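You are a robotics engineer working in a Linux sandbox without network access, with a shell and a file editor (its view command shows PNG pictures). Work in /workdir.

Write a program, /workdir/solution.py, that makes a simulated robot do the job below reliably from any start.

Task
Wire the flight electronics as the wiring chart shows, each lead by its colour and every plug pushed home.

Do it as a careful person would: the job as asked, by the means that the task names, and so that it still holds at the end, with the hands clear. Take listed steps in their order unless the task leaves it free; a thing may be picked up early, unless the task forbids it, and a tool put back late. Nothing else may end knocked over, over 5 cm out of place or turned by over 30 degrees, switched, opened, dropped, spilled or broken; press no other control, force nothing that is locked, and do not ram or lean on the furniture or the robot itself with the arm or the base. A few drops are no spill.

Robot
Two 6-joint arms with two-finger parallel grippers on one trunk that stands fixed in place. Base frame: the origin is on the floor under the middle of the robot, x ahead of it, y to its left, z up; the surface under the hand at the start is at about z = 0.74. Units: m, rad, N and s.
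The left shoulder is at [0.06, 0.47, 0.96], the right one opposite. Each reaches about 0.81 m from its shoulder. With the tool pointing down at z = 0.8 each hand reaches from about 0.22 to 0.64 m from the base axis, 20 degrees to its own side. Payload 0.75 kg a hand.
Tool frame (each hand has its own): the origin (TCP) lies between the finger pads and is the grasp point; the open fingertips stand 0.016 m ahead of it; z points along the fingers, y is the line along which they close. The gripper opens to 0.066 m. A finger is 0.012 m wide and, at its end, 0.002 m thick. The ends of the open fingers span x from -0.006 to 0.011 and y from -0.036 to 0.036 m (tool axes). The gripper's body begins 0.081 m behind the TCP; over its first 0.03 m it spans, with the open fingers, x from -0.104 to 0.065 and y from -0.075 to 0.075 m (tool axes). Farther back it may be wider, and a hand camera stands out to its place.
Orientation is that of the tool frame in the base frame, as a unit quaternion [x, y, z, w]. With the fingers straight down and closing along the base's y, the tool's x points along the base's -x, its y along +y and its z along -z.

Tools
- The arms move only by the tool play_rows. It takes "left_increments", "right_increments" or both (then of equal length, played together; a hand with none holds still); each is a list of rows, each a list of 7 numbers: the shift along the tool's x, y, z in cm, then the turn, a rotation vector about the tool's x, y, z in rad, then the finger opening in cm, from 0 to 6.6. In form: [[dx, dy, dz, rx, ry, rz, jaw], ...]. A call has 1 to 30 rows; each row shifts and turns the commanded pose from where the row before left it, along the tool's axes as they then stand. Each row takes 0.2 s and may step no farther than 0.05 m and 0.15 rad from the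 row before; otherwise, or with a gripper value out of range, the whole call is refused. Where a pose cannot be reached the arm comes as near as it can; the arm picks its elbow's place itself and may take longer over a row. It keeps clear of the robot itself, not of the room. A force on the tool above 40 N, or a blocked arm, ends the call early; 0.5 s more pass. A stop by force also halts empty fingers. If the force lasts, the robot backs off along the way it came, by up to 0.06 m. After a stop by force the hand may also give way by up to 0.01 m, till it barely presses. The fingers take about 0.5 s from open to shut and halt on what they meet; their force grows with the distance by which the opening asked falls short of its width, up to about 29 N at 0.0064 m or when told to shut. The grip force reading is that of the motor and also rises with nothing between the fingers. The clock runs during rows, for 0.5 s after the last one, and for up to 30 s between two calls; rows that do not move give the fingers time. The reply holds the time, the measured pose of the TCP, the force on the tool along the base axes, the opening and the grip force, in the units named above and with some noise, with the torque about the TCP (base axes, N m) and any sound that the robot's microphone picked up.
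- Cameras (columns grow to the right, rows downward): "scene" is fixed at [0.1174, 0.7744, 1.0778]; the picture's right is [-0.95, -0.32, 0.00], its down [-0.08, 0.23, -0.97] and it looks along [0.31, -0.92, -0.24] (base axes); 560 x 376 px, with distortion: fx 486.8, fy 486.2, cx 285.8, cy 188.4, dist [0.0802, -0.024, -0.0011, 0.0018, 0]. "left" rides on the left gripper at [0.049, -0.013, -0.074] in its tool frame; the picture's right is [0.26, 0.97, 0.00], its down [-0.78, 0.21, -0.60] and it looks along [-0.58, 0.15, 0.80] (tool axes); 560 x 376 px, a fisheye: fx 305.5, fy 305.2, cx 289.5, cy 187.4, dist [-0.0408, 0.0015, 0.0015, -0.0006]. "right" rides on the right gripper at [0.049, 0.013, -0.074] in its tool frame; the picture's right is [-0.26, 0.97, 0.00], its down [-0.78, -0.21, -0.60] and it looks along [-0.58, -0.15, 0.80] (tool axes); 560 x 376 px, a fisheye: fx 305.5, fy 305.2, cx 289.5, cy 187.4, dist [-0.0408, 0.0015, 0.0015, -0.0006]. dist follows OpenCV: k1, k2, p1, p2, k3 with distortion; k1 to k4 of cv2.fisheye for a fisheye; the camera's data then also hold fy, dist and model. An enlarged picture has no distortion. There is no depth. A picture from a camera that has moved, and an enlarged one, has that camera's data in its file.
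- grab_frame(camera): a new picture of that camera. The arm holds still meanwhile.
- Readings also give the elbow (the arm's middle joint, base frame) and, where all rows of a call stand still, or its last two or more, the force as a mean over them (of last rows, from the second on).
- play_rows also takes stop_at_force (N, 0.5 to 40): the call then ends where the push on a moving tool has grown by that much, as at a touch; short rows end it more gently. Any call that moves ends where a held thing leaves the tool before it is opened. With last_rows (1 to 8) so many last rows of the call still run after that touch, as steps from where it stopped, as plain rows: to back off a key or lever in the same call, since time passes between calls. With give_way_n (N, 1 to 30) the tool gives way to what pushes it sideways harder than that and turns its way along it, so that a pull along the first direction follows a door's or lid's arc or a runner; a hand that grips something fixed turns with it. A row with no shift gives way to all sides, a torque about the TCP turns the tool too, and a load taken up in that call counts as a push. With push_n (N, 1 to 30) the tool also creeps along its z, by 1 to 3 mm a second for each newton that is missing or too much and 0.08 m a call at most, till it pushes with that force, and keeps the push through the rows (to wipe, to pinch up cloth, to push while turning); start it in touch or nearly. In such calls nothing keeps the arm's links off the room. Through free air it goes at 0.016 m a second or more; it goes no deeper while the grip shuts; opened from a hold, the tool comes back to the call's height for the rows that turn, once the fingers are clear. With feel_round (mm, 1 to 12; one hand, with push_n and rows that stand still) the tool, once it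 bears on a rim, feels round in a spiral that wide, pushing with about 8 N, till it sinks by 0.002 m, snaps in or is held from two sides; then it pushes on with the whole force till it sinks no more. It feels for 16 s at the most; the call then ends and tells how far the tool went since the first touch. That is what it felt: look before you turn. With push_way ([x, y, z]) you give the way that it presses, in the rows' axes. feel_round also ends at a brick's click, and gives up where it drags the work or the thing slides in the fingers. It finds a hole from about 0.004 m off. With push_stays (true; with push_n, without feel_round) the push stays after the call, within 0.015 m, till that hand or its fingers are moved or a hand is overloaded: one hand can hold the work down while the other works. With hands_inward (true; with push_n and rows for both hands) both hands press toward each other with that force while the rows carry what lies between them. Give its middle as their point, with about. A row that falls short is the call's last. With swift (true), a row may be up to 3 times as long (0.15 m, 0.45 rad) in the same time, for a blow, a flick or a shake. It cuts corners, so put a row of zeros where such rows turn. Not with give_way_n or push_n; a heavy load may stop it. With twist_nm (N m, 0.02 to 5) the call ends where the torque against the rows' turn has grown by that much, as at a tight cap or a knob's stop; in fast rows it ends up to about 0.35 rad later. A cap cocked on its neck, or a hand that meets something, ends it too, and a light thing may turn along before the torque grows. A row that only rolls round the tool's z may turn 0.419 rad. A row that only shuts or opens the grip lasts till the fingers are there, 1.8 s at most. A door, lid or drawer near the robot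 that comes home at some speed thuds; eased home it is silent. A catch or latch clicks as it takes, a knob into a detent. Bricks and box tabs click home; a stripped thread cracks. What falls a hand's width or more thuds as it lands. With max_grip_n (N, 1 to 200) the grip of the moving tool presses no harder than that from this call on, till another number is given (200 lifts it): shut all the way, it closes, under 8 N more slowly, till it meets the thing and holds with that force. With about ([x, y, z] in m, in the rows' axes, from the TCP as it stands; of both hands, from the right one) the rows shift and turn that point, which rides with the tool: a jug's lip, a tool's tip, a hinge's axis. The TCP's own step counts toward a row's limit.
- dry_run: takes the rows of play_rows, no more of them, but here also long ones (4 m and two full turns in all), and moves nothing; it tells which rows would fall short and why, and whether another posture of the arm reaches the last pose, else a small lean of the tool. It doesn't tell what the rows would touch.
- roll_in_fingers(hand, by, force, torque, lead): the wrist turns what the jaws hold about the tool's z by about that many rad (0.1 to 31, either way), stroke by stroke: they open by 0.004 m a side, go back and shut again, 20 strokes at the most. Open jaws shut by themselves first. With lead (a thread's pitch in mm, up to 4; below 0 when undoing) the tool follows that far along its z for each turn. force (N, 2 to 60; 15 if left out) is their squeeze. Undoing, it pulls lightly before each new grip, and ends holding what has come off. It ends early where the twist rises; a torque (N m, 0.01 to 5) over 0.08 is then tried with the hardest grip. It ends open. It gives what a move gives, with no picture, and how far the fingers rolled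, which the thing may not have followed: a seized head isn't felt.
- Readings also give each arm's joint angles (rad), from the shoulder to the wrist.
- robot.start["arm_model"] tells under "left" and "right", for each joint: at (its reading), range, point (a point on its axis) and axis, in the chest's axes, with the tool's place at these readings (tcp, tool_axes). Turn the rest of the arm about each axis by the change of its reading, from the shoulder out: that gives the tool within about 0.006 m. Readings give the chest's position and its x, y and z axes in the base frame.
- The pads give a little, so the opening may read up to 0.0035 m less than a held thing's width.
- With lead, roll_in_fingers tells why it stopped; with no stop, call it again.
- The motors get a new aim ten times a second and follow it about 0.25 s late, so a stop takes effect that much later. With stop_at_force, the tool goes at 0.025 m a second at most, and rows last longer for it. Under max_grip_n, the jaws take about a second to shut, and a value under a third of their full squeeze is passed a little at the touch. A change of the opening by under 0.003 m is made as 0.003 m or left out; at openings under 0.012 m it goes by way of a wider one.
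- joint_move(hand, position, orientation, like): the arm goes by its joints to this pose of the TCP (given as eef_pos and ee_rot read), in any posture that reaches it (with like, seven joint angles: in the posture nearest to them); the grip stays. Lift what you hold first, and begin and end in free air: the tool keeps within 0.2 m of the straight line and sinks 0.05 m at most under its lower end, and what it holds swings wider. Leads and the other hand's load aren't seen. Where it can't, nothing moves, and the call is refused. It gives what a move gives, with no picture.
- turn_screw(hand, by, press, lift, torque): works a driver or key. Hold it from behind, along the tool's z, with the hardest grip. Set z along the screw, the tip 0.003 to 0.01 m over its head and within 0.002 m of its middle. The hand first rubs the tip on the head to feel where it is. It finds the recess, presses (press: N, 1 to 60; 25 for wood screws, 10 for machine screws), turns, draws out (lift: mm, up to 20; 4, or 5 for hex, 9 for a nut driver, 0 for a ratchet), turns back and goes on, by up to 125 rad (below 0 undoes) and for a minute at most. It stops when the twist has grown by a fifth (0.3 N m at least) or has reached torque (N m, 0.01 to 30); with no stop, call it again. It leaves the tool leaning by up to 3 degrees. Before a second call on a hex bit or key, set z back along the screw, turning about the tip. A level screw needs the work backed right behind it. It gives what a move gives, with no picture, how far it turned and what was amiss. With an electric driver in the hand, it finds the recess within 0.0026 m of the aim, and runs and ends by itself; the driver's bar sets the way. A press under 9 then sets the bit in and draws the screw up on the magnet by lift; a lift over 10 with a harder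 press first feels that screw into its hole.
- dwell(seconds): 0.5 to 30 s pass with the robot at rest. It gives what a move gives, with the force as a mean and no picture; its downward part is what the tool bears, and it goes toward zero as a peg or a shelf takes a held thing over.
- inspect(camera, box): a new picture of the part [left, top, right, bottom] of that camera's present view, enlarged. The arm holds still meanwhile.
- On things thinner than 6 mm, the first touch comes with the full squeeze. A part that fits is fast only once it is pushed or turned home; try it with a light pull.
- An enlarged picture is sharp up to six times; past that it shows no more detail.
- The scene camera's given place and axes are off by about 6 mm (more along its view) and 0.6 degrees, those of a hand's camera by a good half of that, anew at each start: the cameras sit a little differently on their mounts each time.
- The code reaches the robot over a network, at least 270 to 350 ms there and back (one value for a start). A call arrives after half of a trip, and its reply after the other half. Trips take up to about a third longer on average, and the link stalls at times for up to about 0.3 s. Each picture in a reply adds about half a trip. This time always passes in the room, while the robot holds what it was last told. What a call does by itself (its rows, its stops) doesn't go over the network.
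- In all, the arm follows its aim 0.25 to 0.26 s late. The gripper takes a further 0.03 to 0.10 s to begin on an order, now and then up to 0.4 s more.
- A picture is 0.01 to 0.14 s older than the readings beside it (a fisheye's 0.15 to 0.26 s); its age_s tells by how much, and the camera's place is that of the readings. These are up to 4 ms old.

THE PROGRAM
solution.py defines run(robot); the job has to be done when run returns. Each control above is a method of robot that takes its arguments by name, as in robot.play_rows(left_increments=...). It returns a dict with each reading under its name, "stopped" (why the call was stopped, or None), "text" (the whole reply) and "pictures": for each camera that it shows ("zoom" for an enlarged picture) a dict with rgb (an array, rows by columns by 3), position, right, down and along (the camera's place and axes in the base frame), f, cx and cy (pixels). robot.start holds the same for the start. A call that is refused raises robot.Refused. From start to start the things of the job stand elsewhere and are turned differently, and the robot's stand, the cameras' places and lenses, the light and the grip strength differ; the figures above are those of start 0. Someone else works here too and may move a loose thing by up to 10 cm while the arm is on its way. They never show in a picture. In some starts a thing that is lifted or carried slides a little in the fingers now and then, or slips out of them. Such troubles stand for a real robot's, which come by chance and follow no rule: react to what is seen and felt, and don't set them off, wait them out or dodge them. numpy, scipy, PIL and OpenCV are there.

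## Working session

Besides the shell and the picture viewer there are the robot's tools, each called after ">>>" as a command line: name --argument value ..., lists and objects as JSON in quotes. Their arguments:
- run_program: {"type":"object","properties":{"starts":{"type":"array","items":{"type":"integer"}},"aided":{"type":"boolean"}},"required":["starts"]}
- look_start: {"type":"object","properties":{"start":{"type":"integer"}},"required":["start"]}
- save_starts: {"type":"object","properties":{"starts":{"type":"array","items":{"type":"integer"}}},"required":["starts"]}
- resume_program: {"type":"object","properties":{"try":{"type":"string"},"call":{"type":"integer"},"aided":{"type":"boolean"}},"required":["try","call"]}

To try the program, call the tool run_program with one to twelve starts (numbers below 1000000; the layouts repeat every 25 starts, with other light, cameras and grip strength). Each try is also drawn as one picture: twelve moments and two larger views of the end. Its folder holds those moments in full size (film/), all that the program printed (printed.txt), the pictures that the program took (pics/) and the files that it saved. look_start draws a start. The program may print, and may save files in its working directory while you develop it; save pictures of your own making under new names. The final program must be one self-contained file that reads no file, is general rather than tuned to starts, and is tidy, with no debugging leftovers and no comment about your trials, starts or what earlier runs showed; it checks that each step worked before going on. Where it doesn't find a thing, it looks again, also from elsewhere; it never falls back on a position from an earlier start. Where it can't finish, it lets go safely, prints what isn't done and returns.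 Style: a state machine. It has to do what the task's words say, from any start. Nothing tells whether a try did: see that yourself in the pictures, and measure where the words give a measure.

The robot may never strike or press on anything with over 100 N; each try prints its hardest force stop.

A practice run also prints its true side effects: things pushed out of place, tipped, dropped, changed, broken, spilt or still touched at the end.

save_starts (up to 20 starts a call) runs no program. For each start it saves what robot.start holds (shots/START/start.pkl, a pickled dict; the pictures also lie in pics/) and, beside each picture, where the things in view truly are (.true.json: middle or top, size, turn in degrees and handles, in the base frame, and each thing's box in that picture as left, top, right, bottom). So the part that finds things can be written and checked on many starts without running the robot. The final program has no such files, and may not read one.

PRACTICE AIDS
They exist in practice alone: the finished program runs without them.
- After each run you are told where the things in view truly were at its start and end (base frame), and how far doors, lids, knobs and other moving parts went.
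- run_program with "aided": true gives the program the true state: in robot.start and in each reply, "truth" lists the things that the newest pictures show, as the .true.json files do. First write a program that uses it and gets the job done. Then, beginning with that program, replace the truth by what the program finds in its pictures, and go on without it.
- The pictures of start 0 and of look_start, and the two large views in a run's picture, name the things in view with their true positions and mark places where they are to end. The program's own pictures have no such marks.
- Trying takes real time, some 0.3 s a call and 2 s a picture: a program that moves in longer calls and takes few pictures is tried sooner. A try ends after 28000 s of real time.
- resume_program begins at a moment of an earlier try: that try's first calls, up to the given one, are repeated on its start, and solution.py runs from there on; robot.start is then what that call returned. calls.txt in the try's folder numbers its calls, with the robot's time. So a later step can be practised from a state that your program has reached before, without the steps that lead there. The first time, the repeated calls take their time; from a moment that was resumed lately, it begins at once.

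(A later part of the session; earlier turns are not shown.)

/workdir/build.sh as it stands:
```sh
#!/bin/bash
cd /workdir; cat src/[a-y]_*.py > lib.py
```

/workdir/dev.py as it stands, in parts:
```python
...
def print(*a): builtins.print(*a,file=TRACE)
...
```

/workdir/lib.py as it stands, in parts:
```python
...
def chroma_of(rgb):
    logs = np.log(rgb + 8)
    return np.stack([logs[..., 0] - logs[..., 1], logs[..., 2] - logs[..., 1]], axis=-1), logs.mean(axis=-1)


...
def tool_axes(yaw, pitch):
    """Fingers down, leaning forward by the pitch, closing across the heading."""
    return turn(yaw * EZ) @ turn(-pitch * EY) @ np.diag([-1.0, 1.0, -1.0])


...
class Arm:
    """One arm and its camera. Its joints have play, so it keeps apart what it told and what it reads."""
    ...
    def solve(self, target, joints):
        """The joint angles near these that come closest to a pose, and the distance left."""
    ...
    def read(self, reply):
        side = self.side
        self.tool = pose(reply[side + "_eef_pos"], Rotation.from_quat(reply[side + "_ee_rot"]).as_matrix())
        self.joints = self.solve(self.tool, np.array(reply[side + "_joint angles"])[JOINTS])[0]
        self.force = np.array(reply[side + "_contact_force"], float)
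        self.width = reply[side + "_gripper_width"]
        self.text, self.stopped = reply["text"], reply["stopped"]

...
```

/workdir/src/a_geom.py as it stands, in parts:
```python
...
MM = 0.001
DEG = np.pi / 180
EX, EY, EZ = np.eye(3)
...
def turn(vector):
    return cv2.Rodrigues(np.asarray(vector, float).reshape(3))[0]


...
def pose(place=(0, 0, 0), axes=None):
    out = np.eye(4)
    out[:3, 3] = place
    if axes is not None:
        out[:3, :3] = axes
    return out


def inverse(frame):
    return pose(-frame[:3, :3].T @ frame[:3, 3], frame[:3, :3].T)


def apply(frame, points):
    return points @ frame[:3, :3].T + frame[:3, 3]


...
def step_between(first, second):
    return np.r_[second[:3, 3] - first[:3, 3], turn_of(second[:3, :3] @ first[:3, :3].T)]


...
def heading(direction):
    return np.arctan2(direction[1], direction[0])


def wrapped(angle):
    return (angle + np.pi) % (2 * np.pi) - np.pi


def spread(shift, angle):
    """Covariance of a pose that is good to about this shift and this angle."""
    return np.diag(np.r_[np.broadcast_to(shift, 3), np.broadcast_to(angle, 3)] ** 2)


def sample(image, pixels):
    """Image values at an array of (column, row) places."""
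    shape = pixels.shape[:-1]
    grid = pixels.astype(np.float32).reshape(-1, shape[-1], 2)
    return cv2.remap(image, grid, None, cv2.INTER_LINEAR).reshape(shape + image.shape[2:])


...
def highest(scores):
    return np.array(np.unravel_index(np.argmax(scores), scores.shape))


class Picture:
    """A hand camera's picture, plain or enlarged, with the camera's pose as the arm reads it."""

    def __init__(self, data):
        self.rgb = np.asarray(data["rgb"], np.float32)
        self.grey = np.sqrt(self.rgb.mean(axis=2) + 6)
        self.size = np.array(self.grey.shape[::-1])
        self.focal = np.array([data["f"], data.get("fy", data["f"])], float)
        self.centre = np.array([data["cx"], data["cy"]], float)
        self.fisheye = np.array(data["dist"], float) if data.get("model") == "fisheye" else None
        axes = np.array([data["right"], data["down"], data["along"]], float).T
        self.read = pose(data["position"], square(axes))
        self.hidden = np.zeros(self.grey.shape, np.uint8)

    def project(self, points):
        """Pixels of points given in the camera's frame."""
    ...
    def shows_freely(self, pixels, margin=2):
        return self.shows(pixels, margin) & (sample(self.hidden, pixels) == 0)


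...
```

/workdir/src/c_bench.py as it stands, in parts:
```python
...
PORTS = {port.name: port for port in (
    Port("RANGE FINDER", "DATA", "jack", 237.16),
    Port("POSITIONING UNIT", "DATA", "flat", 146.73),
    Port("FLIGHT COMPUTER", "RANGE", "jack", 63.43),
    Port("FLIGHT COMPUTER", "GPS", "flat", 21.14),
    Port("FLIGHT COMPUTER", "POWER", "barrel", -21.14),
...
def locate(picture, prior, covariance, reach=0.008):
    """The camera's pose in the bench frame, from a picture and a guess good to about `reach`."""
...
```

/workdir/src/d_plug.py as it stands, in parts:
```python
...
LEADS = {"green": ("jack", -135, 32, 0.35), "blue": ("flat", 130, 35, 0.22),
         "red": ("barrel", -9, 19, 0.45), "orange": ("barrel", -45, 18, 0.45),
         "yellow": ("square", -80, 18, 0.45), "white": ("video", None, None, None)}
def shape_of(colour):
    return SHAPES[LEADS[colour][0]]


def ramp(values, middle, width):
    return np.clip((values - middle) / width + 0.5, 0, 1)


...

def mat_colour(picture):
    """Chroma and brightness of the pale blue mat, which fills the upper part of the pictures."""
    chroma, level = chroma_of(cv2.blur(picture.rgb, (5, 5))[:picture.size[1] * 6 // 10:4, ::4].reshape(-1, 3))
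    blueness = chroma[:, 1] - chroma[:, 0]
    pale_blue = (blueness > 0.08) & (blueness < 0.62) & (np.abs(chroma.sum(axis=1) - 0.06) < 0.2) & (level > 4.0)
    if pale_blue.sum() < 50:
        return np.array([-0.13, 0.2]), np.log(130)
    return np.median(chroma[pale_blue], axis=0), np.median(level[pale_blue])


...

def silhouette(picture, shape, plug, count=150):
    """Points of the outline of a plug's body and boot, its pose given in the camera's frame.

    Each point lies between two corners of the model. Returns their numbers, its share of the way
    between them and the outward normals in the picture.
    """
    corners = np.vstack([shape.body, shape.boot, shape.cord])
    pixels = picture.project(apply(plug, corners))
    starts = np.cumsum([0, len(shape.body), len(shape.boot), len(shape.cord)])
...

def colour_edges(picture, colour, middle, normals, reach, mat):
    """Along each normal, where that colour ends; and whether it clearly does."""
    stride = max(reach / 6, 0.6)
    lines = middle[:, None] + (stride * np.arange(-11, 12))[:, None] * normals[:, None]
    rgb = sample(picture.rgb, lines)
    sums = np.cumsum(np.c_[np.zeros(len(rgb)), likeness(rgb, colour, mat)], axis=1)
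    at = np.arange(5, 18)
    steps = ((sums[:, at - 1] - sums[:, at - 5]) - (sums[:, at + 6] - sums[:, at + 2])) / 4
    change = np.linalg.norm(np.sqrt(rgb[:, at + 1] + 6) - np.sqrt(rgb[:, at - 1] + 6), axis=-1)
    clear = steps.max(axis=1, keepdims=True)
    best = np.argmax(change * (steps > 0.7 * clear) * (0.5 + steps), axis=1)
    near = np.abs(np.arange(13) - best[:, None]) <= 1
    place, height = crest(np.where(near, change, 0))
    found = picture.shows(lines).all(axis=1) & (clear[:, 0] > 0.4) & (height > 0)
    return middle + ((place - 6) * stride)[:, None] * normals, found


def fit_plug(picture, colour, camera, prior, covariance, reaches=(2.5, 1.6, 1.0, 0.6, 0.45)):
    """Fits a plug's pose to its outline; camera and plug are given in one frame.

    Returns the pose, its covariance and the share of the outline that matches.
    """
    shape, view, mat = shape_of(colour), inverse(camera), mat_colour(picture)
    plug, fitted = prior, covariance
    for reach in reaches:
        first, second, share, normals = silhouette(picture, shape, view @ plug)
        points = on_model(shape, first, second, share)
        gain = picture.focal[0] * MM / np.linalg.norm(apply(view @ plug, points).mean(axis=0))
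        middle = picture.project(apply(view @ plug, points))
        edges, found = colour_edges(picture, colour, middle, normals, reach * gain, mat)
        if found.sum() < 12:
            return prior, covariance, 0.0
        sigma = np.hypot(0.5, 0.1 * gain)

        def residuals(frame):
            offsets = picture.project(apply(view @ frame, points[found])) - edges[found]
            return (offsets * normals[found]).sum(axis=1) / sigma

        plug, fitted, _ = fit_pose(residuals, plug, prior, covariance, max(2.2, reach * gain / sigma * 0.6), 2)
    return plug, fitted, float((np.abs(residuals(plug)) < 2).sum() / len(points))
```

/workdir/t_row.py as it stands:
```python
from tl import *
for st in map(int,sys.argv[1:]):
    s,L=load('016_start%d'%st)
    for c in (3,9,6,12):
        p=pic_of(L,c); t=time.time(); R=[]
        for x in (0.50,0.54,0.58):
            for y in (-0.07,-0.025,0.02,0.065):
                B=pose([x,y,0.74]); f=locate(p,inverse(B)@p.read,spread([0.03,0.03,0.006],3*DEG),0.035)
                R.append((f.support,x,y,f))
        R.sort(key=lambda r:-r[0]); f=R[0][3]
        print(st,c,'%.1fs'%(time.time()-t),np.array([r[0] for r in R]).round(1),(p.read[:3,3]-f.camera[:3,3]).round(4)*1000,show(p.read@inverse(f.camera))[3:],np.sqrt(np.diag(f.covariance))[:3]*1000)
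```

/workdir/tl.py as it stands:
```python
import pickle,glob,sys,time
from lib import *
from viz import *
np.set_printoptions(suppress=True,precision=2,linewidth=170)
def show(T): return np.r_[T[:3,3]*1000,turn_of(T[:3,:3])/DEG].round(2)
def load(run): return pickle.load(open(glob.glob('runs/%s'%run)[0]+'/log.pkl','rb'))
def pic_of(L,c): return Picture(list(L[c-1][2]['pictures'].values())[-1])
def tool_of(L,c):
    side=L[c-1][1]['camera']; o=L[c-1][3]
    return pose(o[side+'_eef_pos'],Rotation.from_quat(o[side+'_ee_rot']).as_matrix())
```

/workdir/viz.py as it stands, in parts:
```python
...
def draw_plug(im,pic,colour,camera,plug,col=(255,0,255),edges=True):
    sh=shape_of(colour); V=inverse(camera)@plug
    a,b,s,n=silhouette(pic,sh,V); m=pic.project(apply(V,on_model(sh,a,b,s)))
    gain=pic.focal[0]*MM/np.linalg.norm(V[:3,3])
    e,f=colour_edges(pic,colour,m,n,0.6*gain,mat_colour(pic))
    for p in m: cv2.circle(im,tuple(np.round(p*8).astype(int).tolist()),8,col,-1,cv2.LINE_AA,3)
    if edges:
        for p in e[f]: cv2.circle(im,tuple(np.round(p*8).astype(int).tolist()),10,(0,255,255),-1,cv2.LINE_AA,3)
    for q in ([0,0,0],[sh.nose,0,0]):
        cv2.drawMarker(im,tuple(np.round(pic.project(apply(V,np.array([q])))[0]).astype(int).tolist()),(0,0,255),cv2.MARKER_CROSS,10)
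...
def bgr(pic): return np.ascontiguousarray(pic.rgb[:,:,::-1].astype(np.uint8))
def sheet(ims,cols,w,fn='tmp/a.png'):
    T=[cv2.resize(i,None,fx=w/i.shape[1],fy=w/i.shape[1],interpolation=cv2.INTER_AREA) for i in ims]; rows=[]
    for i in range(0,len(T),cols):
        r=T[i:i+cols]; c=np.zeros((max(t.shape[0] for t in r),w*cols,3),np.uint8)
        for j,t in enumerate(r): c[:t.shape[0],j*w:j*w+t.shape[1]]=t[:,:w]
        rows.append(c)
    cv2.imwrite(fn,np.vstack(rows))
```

```bash
cd /workdir
python3 - <<'E'
from tl import *
for st in range(1,13):
    s,L=load('016_start%d'%st)
    for side,cs in (('right',(2,3,5)),('left',(8,9,11))):
        out=[]
        for c in (0,)+cs:
            p=pic_of(L,c) if c else Picture(s['pictures'][side])
            h=p.size[1]; reg=cv2.blur(p.rgb,(5,5))[:h//4,p.size[0]//4:p.size[0]*3//4].reshape(-1,3)
            ch,lv=chroma_of(reg); out.append('%s %.2f'%(np.median(ch,0),np.median(lv)))
        print(st,side[0],' | '.join(out))
E
```

```text
1 r [-0.13  0.13] 5.29 | [-0.13  0.13] 5.32 | [-0.15  0.15] 4.84 | [-0.13  0.14] 5.17
1 l [-0.11  0.11] 5.34 | [-0.11  0.11] 5.42 | [-0.12  0.12] 5.06 | [-0.12  0.13] 5.32
2 r [-0.1  0.1] 5.40 | [-0.1   0.12] 5.39 | [-0.12  0.15] 4.70 | [-0.11  0.13] 5.32
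2 l [-0.11  0.14] 5.17 | [-0.11  0.14] 5.16 | [-0.13  0.16] 4.72 | [-0.12  0.16] 5.14
3 r [-0.16  0.22] 5.08 | [-0.16  0.22] 5.00 | [-0.17  0.24] 4.57 | [-0.16  0.22] 4.98
3 l [-0.04  0.14] 5.01 | [-0.05  0.14] 5.07 | [-0.05  0.16] 4.68 | [-0.06  0.15] 4.95
4 r [-0.06  0.09] 5.00 | [-0.06  0.09] 5.03 | [-0.06  0.09] 4.68 | [-0.07  0.09] 4.92
4 l [0.01 0.05] 5.09 | [0.01 0.05] 4.99 | [0.   0.05] 4.90 | [0.   0.05] 5.09
5 r [-0.08  0.08] 5.02 | [-0.08  0.09] 4.83 | [-0.09  0.1 ] 4.49 | [-0.08  0.09] 4.95
5 l [-0.15  0.14] 5.07 | [-0.15  0.14] 5.18 | [-0.17  0.15] 4.75 | [-0.16  0.15] 5.04
6 r [-0.04  0.11] 4.79 | [-0.04  0.11] 4.79 | [-0.03  0.1 ] 4.36 | [-0.04  0.11] 4.79
6 l [-0.13  0.16] 5.05 | [-0.13  0.16] 5.01 | [-0.14  0.17] 4.72 | [-0.15  0.17] 4.99
7 r [-0.1   0.13] 5.13 | [-0.1   0.13] 5.01 | [-0.11  0.14] 4.56 | [-0.11  0.13] 4.92
7 l [-0.11  0.15] 5.30 | [-0.11  0.15] 5.30 | [-0.13  0.17] 4.93 | [-0.12  0.16] 5.22
8 r [-0.09  0.16] 5.15 | [-0.1   0.17] 5.02 | [-0.1   0.18] 4.42 | [-0.11  0.17] 4.97
8 l [-0.11  0.17] 5.12 | [-0.1   0.17] 5.06 | [-0.11  0.18] 4.67 | [-0.11  0.18] 5.03
9 r [-0.13  0.13] 5.22 | [-0.13  0.13] 5.17 | [-0.14  0.14] 4.64 | [-0.14  0.14] 5.11
9 l [-0.11  0.12] 5.02 | [-0.1   0.12] 4.88 | [-0.1   0.12] 4.55 | [-0.11  0.12] 5.01
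10 r [-0.1  0.1] 5.01 | [-0.11  0.11] 4.90 | [-0.11  0.11] 4.56 | [-0.11  0.11] 4.76
10 l [-0.13  0.11] 5.13 | [-0.13  0.11] 5.27 | [-0.13  0.12] 4.70 | [-0.13  0.13] 5.08
11 r [-0.14  0.16] 5.25 | [-0.14  0.17] 5.30 | [-0.15  0.19] 4.55 | [-0.14  0.18] 5.14
11 l [-0.13  0.16] 5.24 | [-0.13  0.16] 5.24 | [-0.14  0.17] 4.79 | [-0.14  0.17] 5.19
12 r [-0.07  0.1 ] 5.14 | [-0.07  0.1 ] 5.13 | [-0.07  0.11] 4.64 | [-0.08  0.1 ] 5.02
12 l [-0.09  0.13] 5.00 | [-0.09  0.13] 4.93 | [-0.09  0.14] 4.56 | [-0.09  0.14] 4.99
```

```bash
cd /workdir; python3 - <<'E'
s=open('src/a_geom.py').read()
s=s.replace('''    """A hand camera's picture, plain or enlarged, with the camera's pose as the arm reads it."""

    def __init__(self, data):''','''    """A hand camera's picture, plain or enlarged.

    `read` is the camera's pose as the arm reads it; `camera` is its best known pose at the bench.
    """

    def __init__(self, data):''')
s=s.replace("        self.hidden = np.zeros(self.grey.shape, np.uint8)\n","        self.hidden = np.zeros(self.grey.shape, np.uint8)\n        self.camera = self.mat = None\n")
open('src/a_geom.py','w').write(s)
s=open('src/d_plug.py').read()
a=s.index('def mat_colour'); b=s.index('def silhouette')
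s=s[:a]+'''def mat_tint(picture):
    """The mat's chroma in a plain picture from above, whose upper middle it fills."""
    width, height = picture.size
    return np.median(chroma_of(picture.rgb[:height // 4, width // 4:3 * width // 4].reshape(-1, 3))[0], axis=0)


def mat_colour(picture, tint):
    """The mat's chroma and its brightness in this picture."""
    chroma, level = chroma_of(cv2.blur(picture.rgb, (5, 5))[:picture.size[1] // 2:4, ::4].reshape(-1, 3))
    alike = (np.linalg.norm(chroma - tint, axis=1) < 0.08) & (level > 4.0)
    return tint, np.percentile(level[alike], 70) if alike.sum() > 50 else 4.9


def likeness(rgb, colour, mat):
    """How much these pixels look like a lead of that colour, from 0 to 1."""
    chroma, level = chroma_of(rgb)
    chroma = chroma - mat[0]
    _, hue, leeway, least = LEADS[colour]
    saturation = np.linalg.norm(chroma, axis=-1)
    if hue is None:
        paler = 1.5 * (chroma[..., 0] - chroma[..., 1]) + 0.7 * (level - mat[1])
        return ramp(paler, 0.26, 0.25) * ramp(-saturation, -0.36, 0.12)
    off_hue = np.abs(wrapped(np.arctan2(chroma[..., 1], chroma[..., 0]) - hue * DEG)) / DEG
    return ramp(saturation, least, 0.8 * least) * ramp(-off_hue, -leeway, 10)


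def plug_template(shape, yaw, cell):
    """Weights round a lying plug's middle: positive on its body, boot and cord, negative beside them."""
    steps = np.arange(-round(0.046 / cell), round(0.046 / cell) + 1) * cell
    x, y = np.meshgrid(steps, steps, indexing="ij")
    along = x * np.cos(yaw) + y * np.sin(yaw) - shape.length / 2
    aside = np.abs(y * np.cos(yaw) - x * np.sin(yaw))
    half = shape.width / 2
    body = (along < 0) & (along > -shape.length)
    tail = (along <= -shape.length) & (along > shape.back - 0.012)
    zones = [(0.45, body & (aside < half) & (aside > 0.003)), (0.35, body & (aside <= 0.003)),
             (0.2, tail & (aside < 0.0025)),
             (-0.5, (along < 0) & (along > shape.back) & (aside > half + 0.004) & (aside < half + 0.008)),
             (-0.25, tail & (along < -shape.length - 0.004) & (aside > 0.006) & (aside < 0.011)),
             (-0.3, (along > 0.005) & (along < 0.025) & (aside < half))]
    return sum(weight * zone / zone.sum() for weight, zone in zones).astype(np.float32)


def spot_plugs(picture, colour, middle, span, cell=1.2 * MM):
    """Plugs of that colour that lie on the mat within `span` of a place, as (score, pose), best first."""
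    shape = shape_of(colour)
    count = round((span + 0.046) / cell)
    steps = np.arange(-count, count + 1) * cell
    x, y = np.meshgrid(middle[0] + steps[middle[0] + steps < 0.035], middle[1] + steps, indexing="ij")
    pixels = picture.project(apply(inverse(picture.camera), np.stack([x, y, 0 * x + shape.height / 2], axis=-1)))
    alike = likeness(sample(picture.rgb, pixels), colour, picture.mat) * (x < 0) * picture.shows_freely(pixels)
    yaws = np.arange(36) * 10 * DEG
    scores = np.array([cv2.matchTemplate(alike.astype(np.float32), plug_template(shape, yaw, cell), cv2.TM_CCORR)
                       for yaw in yaws])
    border, apart, found = (x.shape[0] - scores.shape[1]) // 2, round(0.016 / cell), []
    while scores.max() > 0.5:
        k, row, column = highest(scores)
        centre = [x[row + border, 0], y[0, column + border], shape.height / 2]
        found.append((float(scores.max()), pose(centre, turn(yaws[k] * EZ)) @ pose(shape.length / 2 * EX)))
        scores[:, max(row - apart, 0):row + apart, max(column - apart, 0):column + apart] = 0
    return found


'''+s[b:]
s=s.replace("def colour_edges(picture, colour, middle, normals, reach, mat):","def colour_edges(picture, colour, middle, normals, reach):").replace("likeness(rgb, colour, mat)], axis=1)","likeness(rgb, colour, picture.mat)], axis=1)")
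s=s.replace("shape, view, mat = shape_of(colour), inverse(camera), mat_colour(picture)","shape, view = shape_of(colour), inverse(camera)").replace("reach * gain, mat)","reach * gain)")
open('src/d_plug.py','w').write(s)
s=open('viz.py').read().replace(",0.6*gain,mat_colour(pic))",",0.6*gain)"); open('viz.py','w').write(s)
E
./build.sh; cat > t_spot.py <<'E'
from tl import *
import json,os
def truth(st):
    P={}
    for f in glob.glob(f'shots/{st}/pics/*.true.json'):
        for t in json.load(open(f))['things']:
            if t['name'].endswith('plug'): P[(t['name'].split()[0],tuple(t['centre'][:2]))]=t['yaw']+90
    return P
def fixes(st):
    fn='tmp/fix%d.pkl'%st
    if os.path.exists(fn): return pickle.load(open(fn,'rb'))
    s,L=load('016_start%d'%st); F={}
    for c in (3,6,9,12):
        p=pic_of(L,c)
        F[c]=max((locate(p,inverse(pose([x,y,0.735]))@p.read,spread([0.03,0.03,0.006],3*DEG),0.035) for x in (0.50,0.54,0.58) for y in (-0.05,-0.013,0.025)),key=lambda f:f.support)
    pickle.dump(F,open(fn,'wb')); return F
if __name__=='__main__':
  ims=[]
  for st in map(int,sys.argv[1:]):
    s,L=load('016_start%d'%st); F=fixes(st); P=truth(st); pairs=[]; t=time.time(); msg=[]
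    B=np.mean([pic_of(L,c).read[:3,3]-F[c].camera[:3,3] for c in F],0)
    for c in (2,5,8,11):
        p=pic_of(L,c); p.camera=F[c+1].camera; p.mat=mat_colour(p,mat_tint(Picture(s['pictures'][L[c-1][1]['camera']]))); im=bgr(p)
        for col in LEADS:
            for sc,T in spot_plugs(p,col,[-0.12,p.camera[1,3]],0.2):
                draw_plug(im,p,col,p.camera,T,edges=False); ctr=apply(T,np.array([-0.015,0,0]))[:2]
                if col=='white': msg.append('w(%d,%d,%d:%.2f)'%(*ctr*1000,heading(T[:3,0])/DEG,sc)); continue
                k=min((k for k in P if k[0]==col),key=lambda k:np.linalg.norm(np.array(k[1])-B[:2]-ctr)); d=np.array(k[1])-B[:2]-ctr; dy=wrapped(heading(T[:3,0])-P[k]*DEG)/DEG
                pairs.append((k,sc,*d*1000,dy))
                if np.linalg.norm(d)>0.012 or abs(dy)>12: msg.append('BAD %s c%d %.2f %s %d'%(col,c,sc,(d*1000).round(),dy))
        ims.append(im[::-1,::-1].copy())
    best={k:max([p[1] for p in pairs if p[0]==k]+[0]) for k in P}
    print(st,'%.1fs'%(time.time()-t),B*1000,np.sort(list(best.values()))[:4],np.median([p[2:] for p in pairs],0),' '.join(msg))
  sheet(ims[:12],4,440)
E
python3 t_spot.py 1 2 3 4 5 6 7 8 9 10 11 12
```

```text
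1 2.3s [562.1  -10.35 732.02] [0.83 0.84 0.89 0.92] [ 0.69 -3.71 -2.  ] BAD red c2 0.67 [13. -6.] -171 BAD red c2 0.65 [13. -6.] -171 BAD red c2 0.55 [-17.   2.] -2 BAD red c2 0.54 [-18.   2.] -2 w(-155,-215,0:0.93) w(-156,-157,0:0.93) w(-171,-157,180:0.57) w(-170,-215,180:0.55) BAD orange c5 0.64 [14. -6.] 173 BAD orange c5 0.63 [14. -6.] 173 BAD orange c5 0.56 [-17.  -3.] 2 BAD orange c5 0.54 [-16.  -3.] 2 w(-155,-210,10:0.93) w(-170,-213,180:0.61) w(-140,-210,10:0.55) BAD green c8 0.66 [16.  4.] -170 BAD green c8 0.64 [18.  2.] -174 BAD green c8 0.62 [-13.  -7.] -4 BAD green c8 0.56 [-15.  -9.] 0 BAD red c8 0.67 [ 12. -10.] 168 BAD red c8 0.55 [-19.   2.] -2 BAD yellow c8 0.64 [13. -5.] 166 BAD yellow c8 0.61 [14. -4.] -179 BAD yellow c8 0.53 [-18.  -5.] -4 w(-155,-162,0:0.89) w(-170,-159,180:0.50) BAD green c11 0.65 [16.  2.] -174 BAD green c11 0.64 [17.  6.] -170 BAD green c11 0.57 [-14.  -7.] 0 BAD green c11 0.55 [-15.  -6.] -4 BAD green c11 0.54 [71. 29.] -170 BAD green c11 0.52 [54. 15.] 9 BAD green c11 0.50 [33.  6.] -174 BAD blue c11 0.61 [12. -6.] -164 BAD blue c11 0.61 [13. -5.] -164 BAD blue c11 0.50 [-17.  -5.] 6
2 2.6s [563.81 -14.88 732.54] [0.51 0.89 0.9  0.9 ] [-1.72  1.18 -2.  ] BAD red c2 0.67 [10. -4.] -176 BAD red c2 0.62 [14. -5.] -175 BAD red c2 0.55 [-17.   5.] 4 BAD yellow c2 0.51 [20. -2.] 9 w(-134,-321,-10:0.97) w(-126,-265,-10:0.95) w(-95,-35,10:0.63) w(-141,-266,-170:0.55) w(-149,-316,150:0.53) BAD orange c5 0.60 [13. -3.] 178 BAD orange c5 0.60 [13. -0.] -171 BAD orange c5 0.54 [-18.   8.] -2 BAD orange c5 0.54 [-18.   7.] -2 w(-132,-318,0:0.93) w(-126,-261,0:0.78) w(-147,-319,170:0.54) w(-111,-264,0:0.53) BAD green c8 0.66 [13. -0.] 176 BAD green c8 0.65 [11.  1.] 176 BAD green c8 0.59 [-17.  -0.] -4 BAD green c8 0.56 [-19.   1.] -4 BAD green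 c8 0.52 [28.  1.] 176 BAD red c8 0.67 [ 9. -6.] 175 BAD red c8 0.52 [19. -6.] -7 BAD red c8 0.51 [-22.   8.] 4 BAD yellow c8 0.62 [12.  1.] 167 BAD yellow c8 0.50 [20.  3.] 0 BAD green c11 0.65 [21.  3.] -4 BAD blue c11 0.59 [12. -2.] -158 BAD blue c11 0.55 [14. -3.] -168 BAD blue c11 0.53 [-17.   1.] 2 w(-294,408,-50:0.67) w(-233,408,-149:0.58)
3 2.2s [556.06 -14.98 738.52] [0.92 0.94 0.94 0.96] [ 7.43  1.28 -1.  ] BAD red c2 0.62 [19. -2.] -173 BAD red c2 0.61 [20. -3.] -173 BAD red c2 0.52 [-11.   4.] 6 BAD orange c2 0.92 [12.  6.] -2 BAD yellow c2 0.75 [20.  0.] 0 BAD yellow c2 0.54 [21.  3.] -160 w(-118,-290,-19:0.97) w(-98,-238,-19:0.97) w(-133,-289,180:0.55) w(-113,-235,180:0.53) BAD orange c5 0.62 [20.  8.] 167 BAD orange c5 0.62 [19.  8.] 167 BAD orange c5 0.50 [-11.  -8.] -2 w(-119,-288,-19:0.99) w(-99,-235,-19:0.97) w(-134,-286,180:0.53) w(-116,-231,-19:0.53) w(-104,-290,-10:0.50) BAD green c8 0.70 [23. -2.] -168 BAD green c8 0.66 [22. -6.] 175 BAD green c8 0.51 [ 77. -14.] -178 BAD green c8 0.51 [161. -48.] 171 BAD red c8 0.65 [19.  0.] -173 BAD red c8 0.64 [19. -1.] -173 BAD red c8 0.57 [-11.   8.] -4 BAD red c8 0.57 [-12.   7.] -4 BAD red c8 0.52 [ 53. -14.] 176 BAD yellow c8 0.61 [19.  4.] -160 BAD yellow c8 0.60 [20.  2.] -179 BAD green c11 0.66 [26. -5.] -4 BAD blue c11 0.58 [20.  3.] 162 BAD blue c11 0.55 [21.  4.] 160 BAD yellow c11 0.75 [21.  3.] -9 w(-229,404,170:0.58) w(-214,404,10:0.58) w(-299,404,170:0.53)
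4 2.2s [564.44 -14.36 735.23] [0.94 0.95 0.95 0.95] [-0.92 -0.04 -1.  ] BAD red c2 0.66 [11. -3.] -170 BAD red c2 0.63 [14. -3.] -170 BAD red c2 0.63 [-17.   6.] 0 BAD red c2 0.56 [-19.   5.] 0 BAD yellow c2 0.58 [14.  5.] -163 w(-77,-256,10:0.99) w(-62,-309,-19:0.81) w(-92,-256,170:0.56) BAD red c5 0.63 [14. -7.] 170 BAD red c5 0.53 [-17.   4.] 0 BAD orange c5 0.65 [12.  2.] -171 BAD orange c5 0.64 [11. -3.] 168 BAD orange c5 0.61 [-19.   4.] 0 BAD orange c5 0.60 [-20.   4.] 0 w(-87,-254,20:0.82) BAD green c8 0.69 [14. -2.] -171 BAD green c8 0.69 [15. -2.] -171 BAD green c8 0.60 [-17.   2.] 0 BAD green c8 0.60 [-16.   0.] 0 BAD red c8 0.70 [ 8. -3.] -180 BAD red c8 0.63 [12. -8.] 170 BAD red c8 0.56 [-23.   7.] 0 BAD red c8 0.50 [ 84. -31.] -180 BAD yellow c8 0.62 [12.  1.] 166 BAD yellow c8 0.59 [13.  1.] 166 BAD yellow c8 0.53 [-18.   0.] -4 BAD yellow c8 0.51 [-18.  -2.] -4 BAD green c11 0.70 [13. -1.] -171 BAD green c11 0.61 [-18.   2.] 0 BAD green c11 0.58 [22. -5.] 0 BAD green c11 0.51 [30. -2.] -171 BAD blue c11 0.58 [11. -3.] -166 BAD blue c11 0.58 [11. -4.] -166 BAD yellow c11 0.51 [16.  1.] 6 w(-297,402,170:0.54) w(-226,402,10:0.54)
5 2.2s [505.14 -12.79 732.57] [0.   0.88 0.92 0.94] [ 6.51 -1.93  2.  ] BAD green c2 0.66 [23. -6.] -176 BAD red c2 0.63 [20. -1.] -167 BAD red c2 0.60 [21. -5.] 173 BAD red c2 0.51 [37. -6.] 173 BAD yellow c2 0.58 [21.  6.] -162 w(-87,-327,10:0.98) w(-96,-272,10:0.97) w(-111,-270,170:0.54) w(-104,-329,10:0.53) BAD red c5 0.60 [21.  1.] -167 BAD orange c5 0.63 [20.  3.] 170 BAD orange c5 0.61 [22.  3.] 170 w(-87,-325,10:0.98) w(-96,-269,10:0.95) w(-111,-269,180:0.59) w(-102,-327,-160:0.56) w(-81,-264,20:0.50) BAD green c8 0.64 [25. -4.] -166 BAD green c8 0.64 [24. -4.] -166 BAD blue c8 0.87 [16. -2.] 2 BAD red c8 0.74 [18. -3.] 173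 BAD red c8 0.66 [24.  0.] -176 BAD green c11 0.74 [21. -4.] -176 BAD green c11 0.56 [19. -5.] -176 BAD blue c11 0.58 [20. -3.] 162 BAD blue c11 0.54 [23. -4.] 162
6 2.2s [553.97 -13.83 740.5 ] [0.   0.91 0.93 0.96] [17.37 -0.1   2.  ] BAD red c2 0.63 [22. -9.] 171 BAD red c2 0.63 [ 23. -10.] 171 BAD yellow c2 0.52 [39.  6.] 2 w(-102,-274,20:0.99) w(-105,-334,20:0.67) w(-117,-275,180:0.52) w(-168,-362,-149:0.50) BAD red c5 0.65 [23. -8.] 171 BAD orange c5 0.61 [23.  7.] 167 BAD orange c5 0.57 [22.  9.] 176 w(-78,-325,20:0.95) w(-94,-331,-149:0.58) BAD green c8 0.67 [27.  2.] 175 BAD green c8 0.64 [25.  5.] 173 BAD green c8 0.51 [44.  6.] 175 BAD red c8 0.66 [22. -8.] 171 BAD red c8 0.57 [ 24. -11.] 171 BAD red c8 0.51 [ 54. -23.] 171 BAD yellow c8 0.60 [23. -0.] 162 BAD green c11 0.89 [18.  2.] -4 BAD green c11 0.88 [17.  2.] 4 BAD green c11 0.56 [33.  3.] 165 BAD green c11 0.52 [33. 13.] -176 BAD green c11 0.51 [53.  9.] 175 BAD green c11 0.50 [76. 19.] -175 BAD green c11 0.50 [110.  41.] -165 BAD blue c11 0.60 [21. -5.] -167 BAD blue c11 0.58 [22. -3.] -157 BAD yellow c11 0.52 [26.  1.] 2 w(-230,404,170:0.59) w(-291,404,10:0.58) w(-318,404,170:0.53)
7 2.2s [562.21 -12.91 732.03] [0.6  0.93 0.93 0.96] [ 0.74 -1.72  0.  ] BAD red c2 0.64 [14.  1.] 172 BAD red c2 0.63 [13.  0.] 175 BAD red c2 0.57 [-16.  -7.] 2 BAD red c2 0.50 [-18.  -5.] -4 BAD orange c2 0.57 [15. 16.] -169 BAD yellow c2 0.60 [16. -2.] -180 BAD yellow c2 0.57 [-15.  -2.] 0 w(-204,-284,-30:0.98) w(-171,-235,-30:0.93) w(-219,-280,170:0.53) BAD orange c5 0.61 [14.  6.] 171 BAD orange c5 0.60 [14.  8.] 171 w(-168,-232,-30:0.96) w(-200,-280,150:0.76) w(-184,-225,150:0.52) BAD green c8 0.68 [16. -1.] -170 BAD green c8 0.61 [-15.  -3.] 0 BAD red c8 0.63 [13.  6.] -167 BAD red c8 0.63 [13.  5.] -175 BAD red c8 0.54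 [-18.  -2.] -6 BAD red c8 0.51 [-18.  -3.] -4 BAD red c8 0.50 [58. 12.] 175 BAD yellow c8 0.73 [11. -1.] -179 BAD green c11 0.52 [33. -1.] 0 BAD blue c11 0.56 [14. -8.] -162 BAD blue c11 0.54 [15. -8.] -162
8 2.2s [558.47 -12.   738.59] [0.85 0.85 0.86 0.93] [ 2.47 -2.45 -1.  ] BAD red c2 0.68 [15. -3.] -171 BAD red c2 0.65 [16. -5.] -176 BAD red c2 0.56 [-15.   1.] 0 BAD red c2 0.54 [-15.   1.] 4 BAD yellow c2 0.59 [17. -0.] 168 w(-71,-306,0:0.96) w(-71,-248,10:0.96) w(-86,-248,170:0.57) w(-88,-302,10:0.57) w(-56,-248,0:0.51) BAD red c5 0.67 [18. -4.] -166 BAD red c5 0.53 [-13.  -1.] 4 BAD orange c5 0.64 [16. -4.] 173 BAD orange c5 0.63 [17. -3.] 176 BAD orange c5 0.55 [-14.  -1.] 2 BAD orange c5 0.55 [-14.   2.] -2 w(-94,-250,10:0.65) w(-185,-257,180:0.51) BAD green c8 0.69 [17. -1.] -172 BAD green c8 0.68 [19. -1.] -172 BAD green c8 0.63 [-12.  -3.] -2 BAD green c8 0.59 [-14.  -3.] -2 BAD blue c8 0.63 [23. -4.] 6 BAD red c8 0.65 [16. -7.] 173 BAD red c8 0.63 [20. -6.] 168 BAD red c8 0.54 [-15.  -1.] 4 BAD yellow c8 0.56 [17.  3.] 168 BAD yellow c8 0.55 [14. -2.] 162 BAD yellow c8 0.51 [-13.  -6.] 0 BAD green c11 0.50 [53. -4.] 8 BAD blue c11 0.61 [16. -5.] 166 BAD blue c11 0.59 [17. -2.] -164
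9 2.2s [562.2  -12.73 737.72] [0.94 0.94 0.95 0.96] [ 0.69 -1.53 -1.  ] BAD red c2 0.61 [13. -8.] -173 BAD red c2 0.60 [15. -7.] -173 BAD red c2 0.53 [-16.   3.] 6 BAD red c2 0.50 [-17.   4.] 6 BAD orange c2 0.51 [-12.  -4.] 0 BAD yellow c2 0.57 [15. -2.] -165 BAD yellow c2 0.55 [18. -4.] 4 w(-52,-289,0:0.96) w(-67,-288,170:0.57) BAD orange c5 0.63 [15.  7.] -170 BAD orange c5 0.63 [14.  7.] -170 BAD orange c5 0.57 [-16.  -6.] 0 BAD orange c5 0.56 [-17.  -7.] 0 w(-47,-343,10:0.94) w(-62,-343,170:0.59) BAD green c8 0.68 [17. -4.] -165 BAD green c8 0.66 [18. -5.] -171 BAD green c8 0.61 [-13.   3.] -2 BAD green c8 0.60 [-14.   0.] 4 BAD red c8 0.68 [11. -7.] 176 BAD red c8 0.65 [11. -4.] -173 BAD red c8 0.51 [-20.   7.] 6 BAD red c8 0.51 [-20.   6.] 6 BAD yellow c8 0.61 [14.  1.] -165 BAD yellow c8 0.59 [15.  1.] -165 BAD yellow c8 0.56 [-15.   0.] 4 BAD yellow c8 0.52 [-16.  -0.] 4 BAD green c11 0.65 [ 19. -11.] 168 BAD green c11 0.53 [-12.   1.] -2 BAD blue c11 0.58 [13. -2.] 163 BAD blue c11 0.55 [14. -2.] 161 BAD yellow c11 0.52 [ 71. -10.] 175 BAD yellow c11 0.52 [18. -1.] -4
10 2.2s [509.83 -11.3  734.44] [0.58 0.84 0.86 0.94] [ 3.06 -3.6   2.  ] BAD red c2 0.61 [16.  2.] 172 BAD red c2 0.52 [15.  4.] -176 BAD red c2 0.51 [-15.  -9.] -6 BAD yellow c2 0.84 [12. -4.] 2 BAD yellow c2 0.58 [25. -5.] 2 w(-88,-294,20:0.99) w(-62,-345,20:0.92) w(-105,-300,20:0.52) w(-78,-349,29:0.50) BAD orange c5 0.63 [ 16. -13.] 171 BAD orange c5 0.60 [16. -9.] 179 w(-87,-291,20:0.94) w(-61,-343,29:0.91) w(-102,-296,-149:0.57) w(-77,-347,-170:0.54) BAD green c8 0.62 [18. -9.] -173 BAD green c8 0.61 [ 20. -11.] -173 BAD green c8 0.51 [-13.   5.] -3 BAD blue c8 0.54 [18. -1.] 167 BAD red c8 0.64 [16.  8.] -176 BAD red c8 0.51 [16.  4.] 172 BAD red c8 0.50 [-15.  -6.] -6 BAD yellow c8 0.61 [15.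 -6.] 162 BAD yellow c8 0.53 [-15.  -3.] 2 BAD green c11 0.68 [ 20. -11.] -173 BAD green c11 0.61 [ 16. -11.] 176 BAD blue c11 0.57 [16. -4.] 162 BAD blue c11 0.55 [16. -1.] 167 w(-271,403,-90:0.53) w(-216,402,170:0.52) w(-184,402,10:0.52)
11 2.3s [562.04 -11.61 731.58] [0.83 0.86 0.89 0.94] [ 0.57 -3.33 -3.  ] BAD red c2 0.61 [14. -7.] 166 BAD red c2 0.61 [15. -7.] 166 BAD red c2 0.58 [-16.  -1.] -4 BAD red c2 0.56 [-17.   0.] -4 BAD yellow c2 0.71 [18. -9.] 6 w(-161,-238,10:0.97) w(-153,-293,10:0.93) w(-176,-238,170:0.54) w(-168,-295,-170:0.52) BAD red c5 0.64 [15. -2.] -164 BAD red c5 0.56 [-16.  -3.] 6 BAD orange c5 0.62 [14. -3.] 171 BAD orange c5 0.62 [14. -4.] 171 BAD orange c5 0.56 [-16.  -1.] 0 BAD orange c5 0.54 [-17.  -1.] 0 w(-152,-293,10:0.97) w(-162,-234,20:0.94) w(-177,-238,-160:0.57) w(-167,-294,180:0.53) w(-147,-235,10:0.53) w(-136,-291,10:0.50) BAD green c8 0.70 [18. -5.] -170 BAD green c8 0.63 [19. -7.] -172 BAD green c8 0.63 [-12.   1.] -2 BAD green c8 0.62 [-13.  -2.] 0 BAD red c8 0.65 [14. -8.] 166 BAD red c8 0.64 [15. -2.] -173 BAD red c8 0.60 [-16.   0.] -4 BAD red c8 0.55 [-17.  -1.] -4 BAD red c8 0.52 [ 51. -12.] 176 BAD yellow c8 0.61 [ 16. -10.] -175 BAD yellow c8 0.61 [16. -5.] -163 BAD yellow c8 0.55 [-14.  -2.] 6 BAD yellow c8 0.51 [-15.   0.] 4 BAD green c11 0.69 [20. -8.] -2 BAD blue c11 0.56 [14. -9.] -162 BAD blue c11 0.53 [ 15. -10.] -162
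12 2.4s [561.29 -10.71 735.86] [0.92 0.93 0.95 0.97] [ 1.44 -2.88 -1.5 ] BAD red c2 0.65 [13.  1.] -172 BAD red c2 0.62 [16.  1.] -172 BAD red c2 0.59 [-15.  -8.] -2 BAD red c2 0.55 [-17.  -7.] -2 BAD yellow c2 0.84 [11. -9.] 2 BAD yellow c2 0.78 [14. -9.] 1 w(-122,-286,-10:0.97) w(-137,-340,-10:0.88) w(-137,-286,-170:0.57) BAD red c5 0.63 [16.  3.] -172 BAD red c5 0.61 [-15.  -5.] -2 BAD orange c5 0.64 [14. -5.] -171 BAD orange c5 0.62 [15. -5.] -171 BAD orange c5 0.59 [-16.   3.] 0 BAD orange c5 0.57 [-17.   3.] 0 w(-123,-282,0:0.93) w(-128,-340,-10:0.92) w(-143,-340,-170:0.56) w(-138,-283,-170:0.56) BAD green c8 0.65 [17.  3.] 171 BAD green c8 0.64 [17.  5.] -172 BAD green c8 0.57 [-14.  -8.] -2 BAD green c8 0.52 [-14. -12.] 2 BAD blue c8 0.54 [26. -5.] 0 BAD red c8 0.65 [16.  3.] -172 BAD red c8 0.64 [13.  3.] -172 BAD red c8 0.59 [-15.  -5.] -2 BAD red c8 0.53 [-17.  -4.] -2 BAD red c8 0.51 [55.  7.] 178 BAD yellow c8 0.58 [15. -5.] -158 BAD yellow c8 0.56 [16. -9.] 171 BAD yellow c8 0.51 [-16.   1.] 11 BAD green c11 0.64 [17.  2.] 167 BAD green c11 0.62 [18.  5.] 171 BAD green c11 0.57 [-14.  -7.] -2 BAD green c11 0.56 [-13.  -9.] 2 BAD green c11 0.53 [55. 19.] 176 BAD green c11 0.53 [78. 34.] -172 BAD green c11 0.51 [36. 19.] -177 BAD blue c11 0.61 [12. -8.] 160 BAD blue c11 0.58 [14. -8.] 160
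```

```bash
cd /workdir; python3 - <<'E'
s=open('src/d_plug.py').read()
a=s.index('    yaws = np.arange(36)'); b=s.index('def silhouette')
s=s[:a]+'''    yaws = np.arange(36) * 10 * DEG
    templates = [plug_template(shape, yaw, cell) for yaw in yaws]
    border, found = len(templates[0]) // 2, []
    while len(found) < 2 and min(alike.shape) > 2 * border and alike.sum() * cell ** 2 > 1e-4:
        scores = np.array([cv2.matchTemplate(alike.astype(np.float32), template, cv2.TM_CCORR)
                           for template in templates])
        if scores.max() < 0.6:
            break
        k, row, column = highest(scores)
        centre = [x[row + border, 0], y[0, column + border], shape.height / 2]
        plug = pose(centre, turn(yaws[k] * EZ)) @ pose(shape.length / 2 * EX)
        found.append((float(scores.max()), plug))
        along, aside, _ = np.moveaxis(apply(inverse(plug), np.stack([x, y, 0 * x], axis=-1)), -1, 0)
        alike[(along < 0.008) & (along > shape.back) & (np.abs(aside) < shape.width / 2 + 0.003)] = 0
    return found


'''+s[b:]
open('src/d_plug.py','w').write(s)
E
./build.sh; python3 - <<'E'
from t_spot import *
S=[]
for st in range(1,13):
    s,L=load('016_start%d'%st); F=fixes(st); P=truth(st); msg=[]; out=[]
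    B=np.mean([pic_of(L,c).read[:3,3]-F[c].camera[:3,3] for c in F],0)
    for c in (2,5,8,11):
        p=pic_of(L,c); p.camera=F[c+1].camera; p.mat=mat_colour(p,mat_tint(Picture(s['pictures'][L[c-1][1]['camera']]))); X=[];Y=[]
        for col in LEADS:
            for sc,T in spot_plugs(p,col,[-0.12,p.camera[1,3]],0.2):
                ctr=apply(T,np.array([-0.015,0,0]))[:2]
                if col=='white':
                    if sc<0.8: msg.append('w(%d,%d:%.2f)'%(*ctr*1000,sc))
                    continue
                k=min((k for k in P if k[0]==col),key=lambda k:np.linalg.norm(np.array(k[1])-B[:2]-ctr)); d=np.array(k[1])-B[:2]-ctr; dy=wrapped(heading(T[:3,0])-P[k]*DEG)/DEG
                if np.linalg.norm(d)>0.02 or abs(dy)>12: msg.append('BAD %s c%d %.2f %s %d'%(col,c,sc,(d*1000).round(),dy))
                elif sc>0.88: X.append(ctr); Y.append(k[1])
        X=np.array(X);Y=np.array(Y)
        if c in(2,8) and len(X)>=4 and np.ptp(X[:,1])>0.15:
            zx=(X-X.mean(0))@[1,1j]; zy=(Y-Y.mean(0))@[1,1j]; r=(zy*zx.conj()).sum()/(abs(zx)**2).sum(); S.append(abs(r))
            out.append('%.3f %.1f° z%.0f'%(abs(r),np.angle(r)/DEG,p.camera[2,3]*1000))
    print(st,out,' '.join(msg))
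print(np.mean(S),np.std(S))
E
```

```text
1 ['0.993 -1.1° z257'] 
2 ['0.992 -0.8° z257'] w(-126,-261:0.78) BAD green c11 0.65 [21.  3.] -4 w(-294,408:0.67)
3 ['0.985 0.8° z254', '0.988 -0.8° z248'] BAD green c11 0.66 [26. -5.] -4 BAD yellow c11 0.75 [21.  3.] -9
4 ['0.983 -1.1° z248'] BAD red c8 0.63 [12. -8.] 170
5 ['0.991 -1.5° z258'] 
6 ['0.996 -0.6° z252'] w(-105,-334:0.67)
7 ['0.992 0.2° z258', '0.988 -0.7° z255'] w(-200,-280:0.76)
8 ['0.995 -0.1° z246'] w(-94,-250:0.65) BAD blue c8 0.63 [23. -4.] 6
9 ['0.991 0.4° z254', '0.989 -1.4° z245'] 
10 ['0.994 -0.3° z261'] 
11 ['0.999 -0.9° z258'] BAD yellow c2 0.71 [18. -9.] 6 BAD green c11 0.69 [20. -8.] -2
12 ['0.998 -0.4° z249'] 
0.9916073973643782 0.004415319768945475
```

```bash
cd /workdir; python3 - <<'E'
from tl import *
class R: pass
r=R(); r.start=pickle.load(open('shots/1/start.pkl','rb'))
A={s:Arm(r,s) for s in('left','right')}
a=A['left']; print(a.limits,a.joints,a.pivots)
for X in (0.505,0.57):
  for name,port in PORTS.items():
    out=[]
    for side,a in A.items():
        o=[]
        for pitch in (15,20,25,30,35,40,45):
            T=pose([X-0.018-0.01*np.sin(pitch*DEG),port.place[1]-0.013,0.772+0.01*np.cos(pitch*DEG)],tool_axes(0,pitch*DEG))
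            q,m=a.solve(T,a.joints); w=T[:3,3]-0.2*T[:3,2]; d=np.linalg.norm(w-a.pivots[1])
            if m<1e-3: o.append('%d:%d/%d'%(pitch,d*1000,q[4]/DEG))
        if o: out.append(side[0]+' '+' '.join(o))
    print(X,name[-12:],' | '.join(out))
E
```

```text
[[-3.05  3.05]
 [-1.82  1.22]
 [ 0.03  3.11]
 [-3.05  3.05]
 [-1.83  2.2 ]
 [-3.05  3.05]] [1.06 0.32 1.14 0.   1.7  1.06] [[0.06 0.47 0.91]
 [0.06 0.47 0.96]
 [0.13 0.34 1.23]
 [0.23 0.16 1.25]
 [0.28 0.08 1.26]
 [0.28 0.08 1.15]]
0.505  FINDER DATA l 15:446/37 20:432/31 25:418/26 30:405/23 35:393/22 40:382/24 45:373/28
0.505 NG UNIT DATA l 15:502/46 20:489/41 25:477/37 30:465/34 35:455/32 40:446/32 45:438/33
0.505 MPUTER RANGE l 15:561/59 20:549/54 25:539/49 30:529/45 35:519/43 40:511/41 45:505/41
0.505 COMPUTER GPS l 15:593/70 20:582/63 25:572/57 30:563/53 35:554/50 40:547/48 45:540/47 | r 20:595/68 25:585/62 30:576/57 35:568/53 40:560/50 45:554/49
0.505 MPUTER POWER l 35:590/60 40:583/56 45:577/54 | r 15:573/63 20:562/57 25:551/52 30:541/48 35:533/45 40:525/44 45:518/43
0.505 OMPUTER LINK r 15:542/55 20:530/49 25:518/45 30:508/41 35:499/39 40:490/38 45:483/38
0.505 R MODULE 5 V r 15:490/44 20:477/39 25:464/35 30:453/31 35:442/30 40:433/30 45:425/32
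0.505  MODULE 12 V r 15:463/39 20:449/34 25:435/29 30:423/26 35:411/25 40:401/26 45:393/29
0.505  RADIO POWER r 15:422/33 20:407/27 25:392/21 30:378/18 35:365/18 40:354/21 45:344/26
0.505 O RADIO LINK r 15:404/29 20:387/23 25:372/17 30:357/14 35:344/15 40:332/19 45:321/26
0.505  RADIO VIDEO r 15:389/27 20:372/20 25:356/14 30:341/10 35:326/12 40:314/18 45:302/25
0.505 CAMERA VIDEO r 15:373/24 20:356/16 25:339/8 30:323/2 35:307/-8 40:294/17
0.57  FINDER DATA l 15:502/44 20:486/37 25:472/31 30:458/26 35:445/23 40:434/22 45:424/24
0.57 NG UNIT DATA l 15:552/55 20:538/48 25:525/42 30:512/37 35:501/34 40:491/32 45:482/31
0.57 MPUTER RANGE l 20:593/65 25:582/57 30:570/51 35:560/47 40:551/43 45:543/41
0.57 COMPUTER GPS l 35:593/57 40:584/52 45:577/49 | r 45:589/52
0.57 MPUTER POWER r 25:593/62 30:582/55 35:572/50 40:563/46 45:556/44
0.57 OMPUTER LINK r 15:588/66 20:575/58 25:563/52 30:551/46 35:541/42 40:531/39 45:523/38
0.57 R MODULE 5 V r 15:541/53 20:527/46 25:514/40 30:501/35 35:489/31 40:479/30 45:470/30
0.57  MODULE 12 V r 15:516/47 20:502/40 25:487/34 30:474/30 35:462/26 40:451/25 45:441/26
0.57  RADIO POWER r 15:481/40 20:465/33 25:449/27 30:435/21 35:421/18 40:409/18 45:399/21
0.57 O RADIO LINK r 15:464/37 20:448/30 25:432/23 30:417/17 35:403/14 40:390/15 45:379/19
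0.57  RADIO VIDEO r 15:452/35 20:435/27 25:418/20 30:403/13 35:388/10 40:375/12 45:363/18
0.57 CAMERA VIDEO r 15:438/32 20:421/24 25:404/16 30:387/8 35:372/2 40:358/-8 45:346/17
```

```bash
cd /workdir
python3 - <<'E'
from tl import *
class R: pass
s,L=load('015*'); r=R(); r.start=s; a=Arm(r,'right'); aim=a.tool
for i,(n,k,o,_) in enumerate(L):
    if n=='play_rows' and 'right_increments' in k:
        for row in k['right_increments']: aim=aim@pose(np.array(row[:3])/100,turn(row[3:6]))
        a.read(o); q=a.solve(aim,a.joints)[0]
        if i%3==0 or o['stopped']: print(i+1,((a.joints-q)*1000).round(0),(step_between(aim,a.tool)*1000).round(0),o['stopped'])
E
```

```text
28 [  1.  -6. -13.   6.   8.  -4.] [ 4.  3.  5.  7. -8. -2.] None
31 [ 3. -2.  4. -3. -3.  3.] [-1.  0.  0. -1. -2.  1.] None
34 [15. -0. 14.  7. 14. 10.] [-11.   2.  -4. -12.  24.  -1.] None
37 [16. -0. 14.  7. 11.  8.] [-11.   3.  -4. -11.  22.   3.] None
40 [14. -4. 22.  5.  6. 11.] [-11.   2.  -4. -10.  20.  -0.] None
43 [ 2. -3.  8.  0. -1.  5.] [-2. -1. -1. -2.  4. -3.] None
46 [ 3. -6. -4. -8.  8. 10.] [ 1.  1.  4.  2. -7. -4.] None
49 [ 4. -7. -4. -4.  6.  5.] [ 0.  3.  5.  4. -8. -0.] None
55 [ 9. -2.  3.  3. 18. 10.] [ -6.  -0.  -1. -10.  11.  -8.] None
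58 [ 9.  4.  5.  2. 11.  3.] [ -6.   0.  -5. -14.  13.   1.] None
61 [10.  6. -1.  7. 17. -3.] [ -6.   1.  -4. -15.  15.   3.] None
73 [  3.  -6.  -1.  14.  13. -12.] [-1.  2.  2.  6.  6.  4.] None
79 [ 7. -7.  6.  9. 19.  4.] [-5.  4.  1.  7. 18. -3.] None
82 [ 9. -2. 11. 13. 28. -5.] [-10.   5.  -3.   8.  38.   4.] None
85 [10.  1. 18. 13. 37. -2.] [-15.   6.  -6.   8.  56.   4.] None
```

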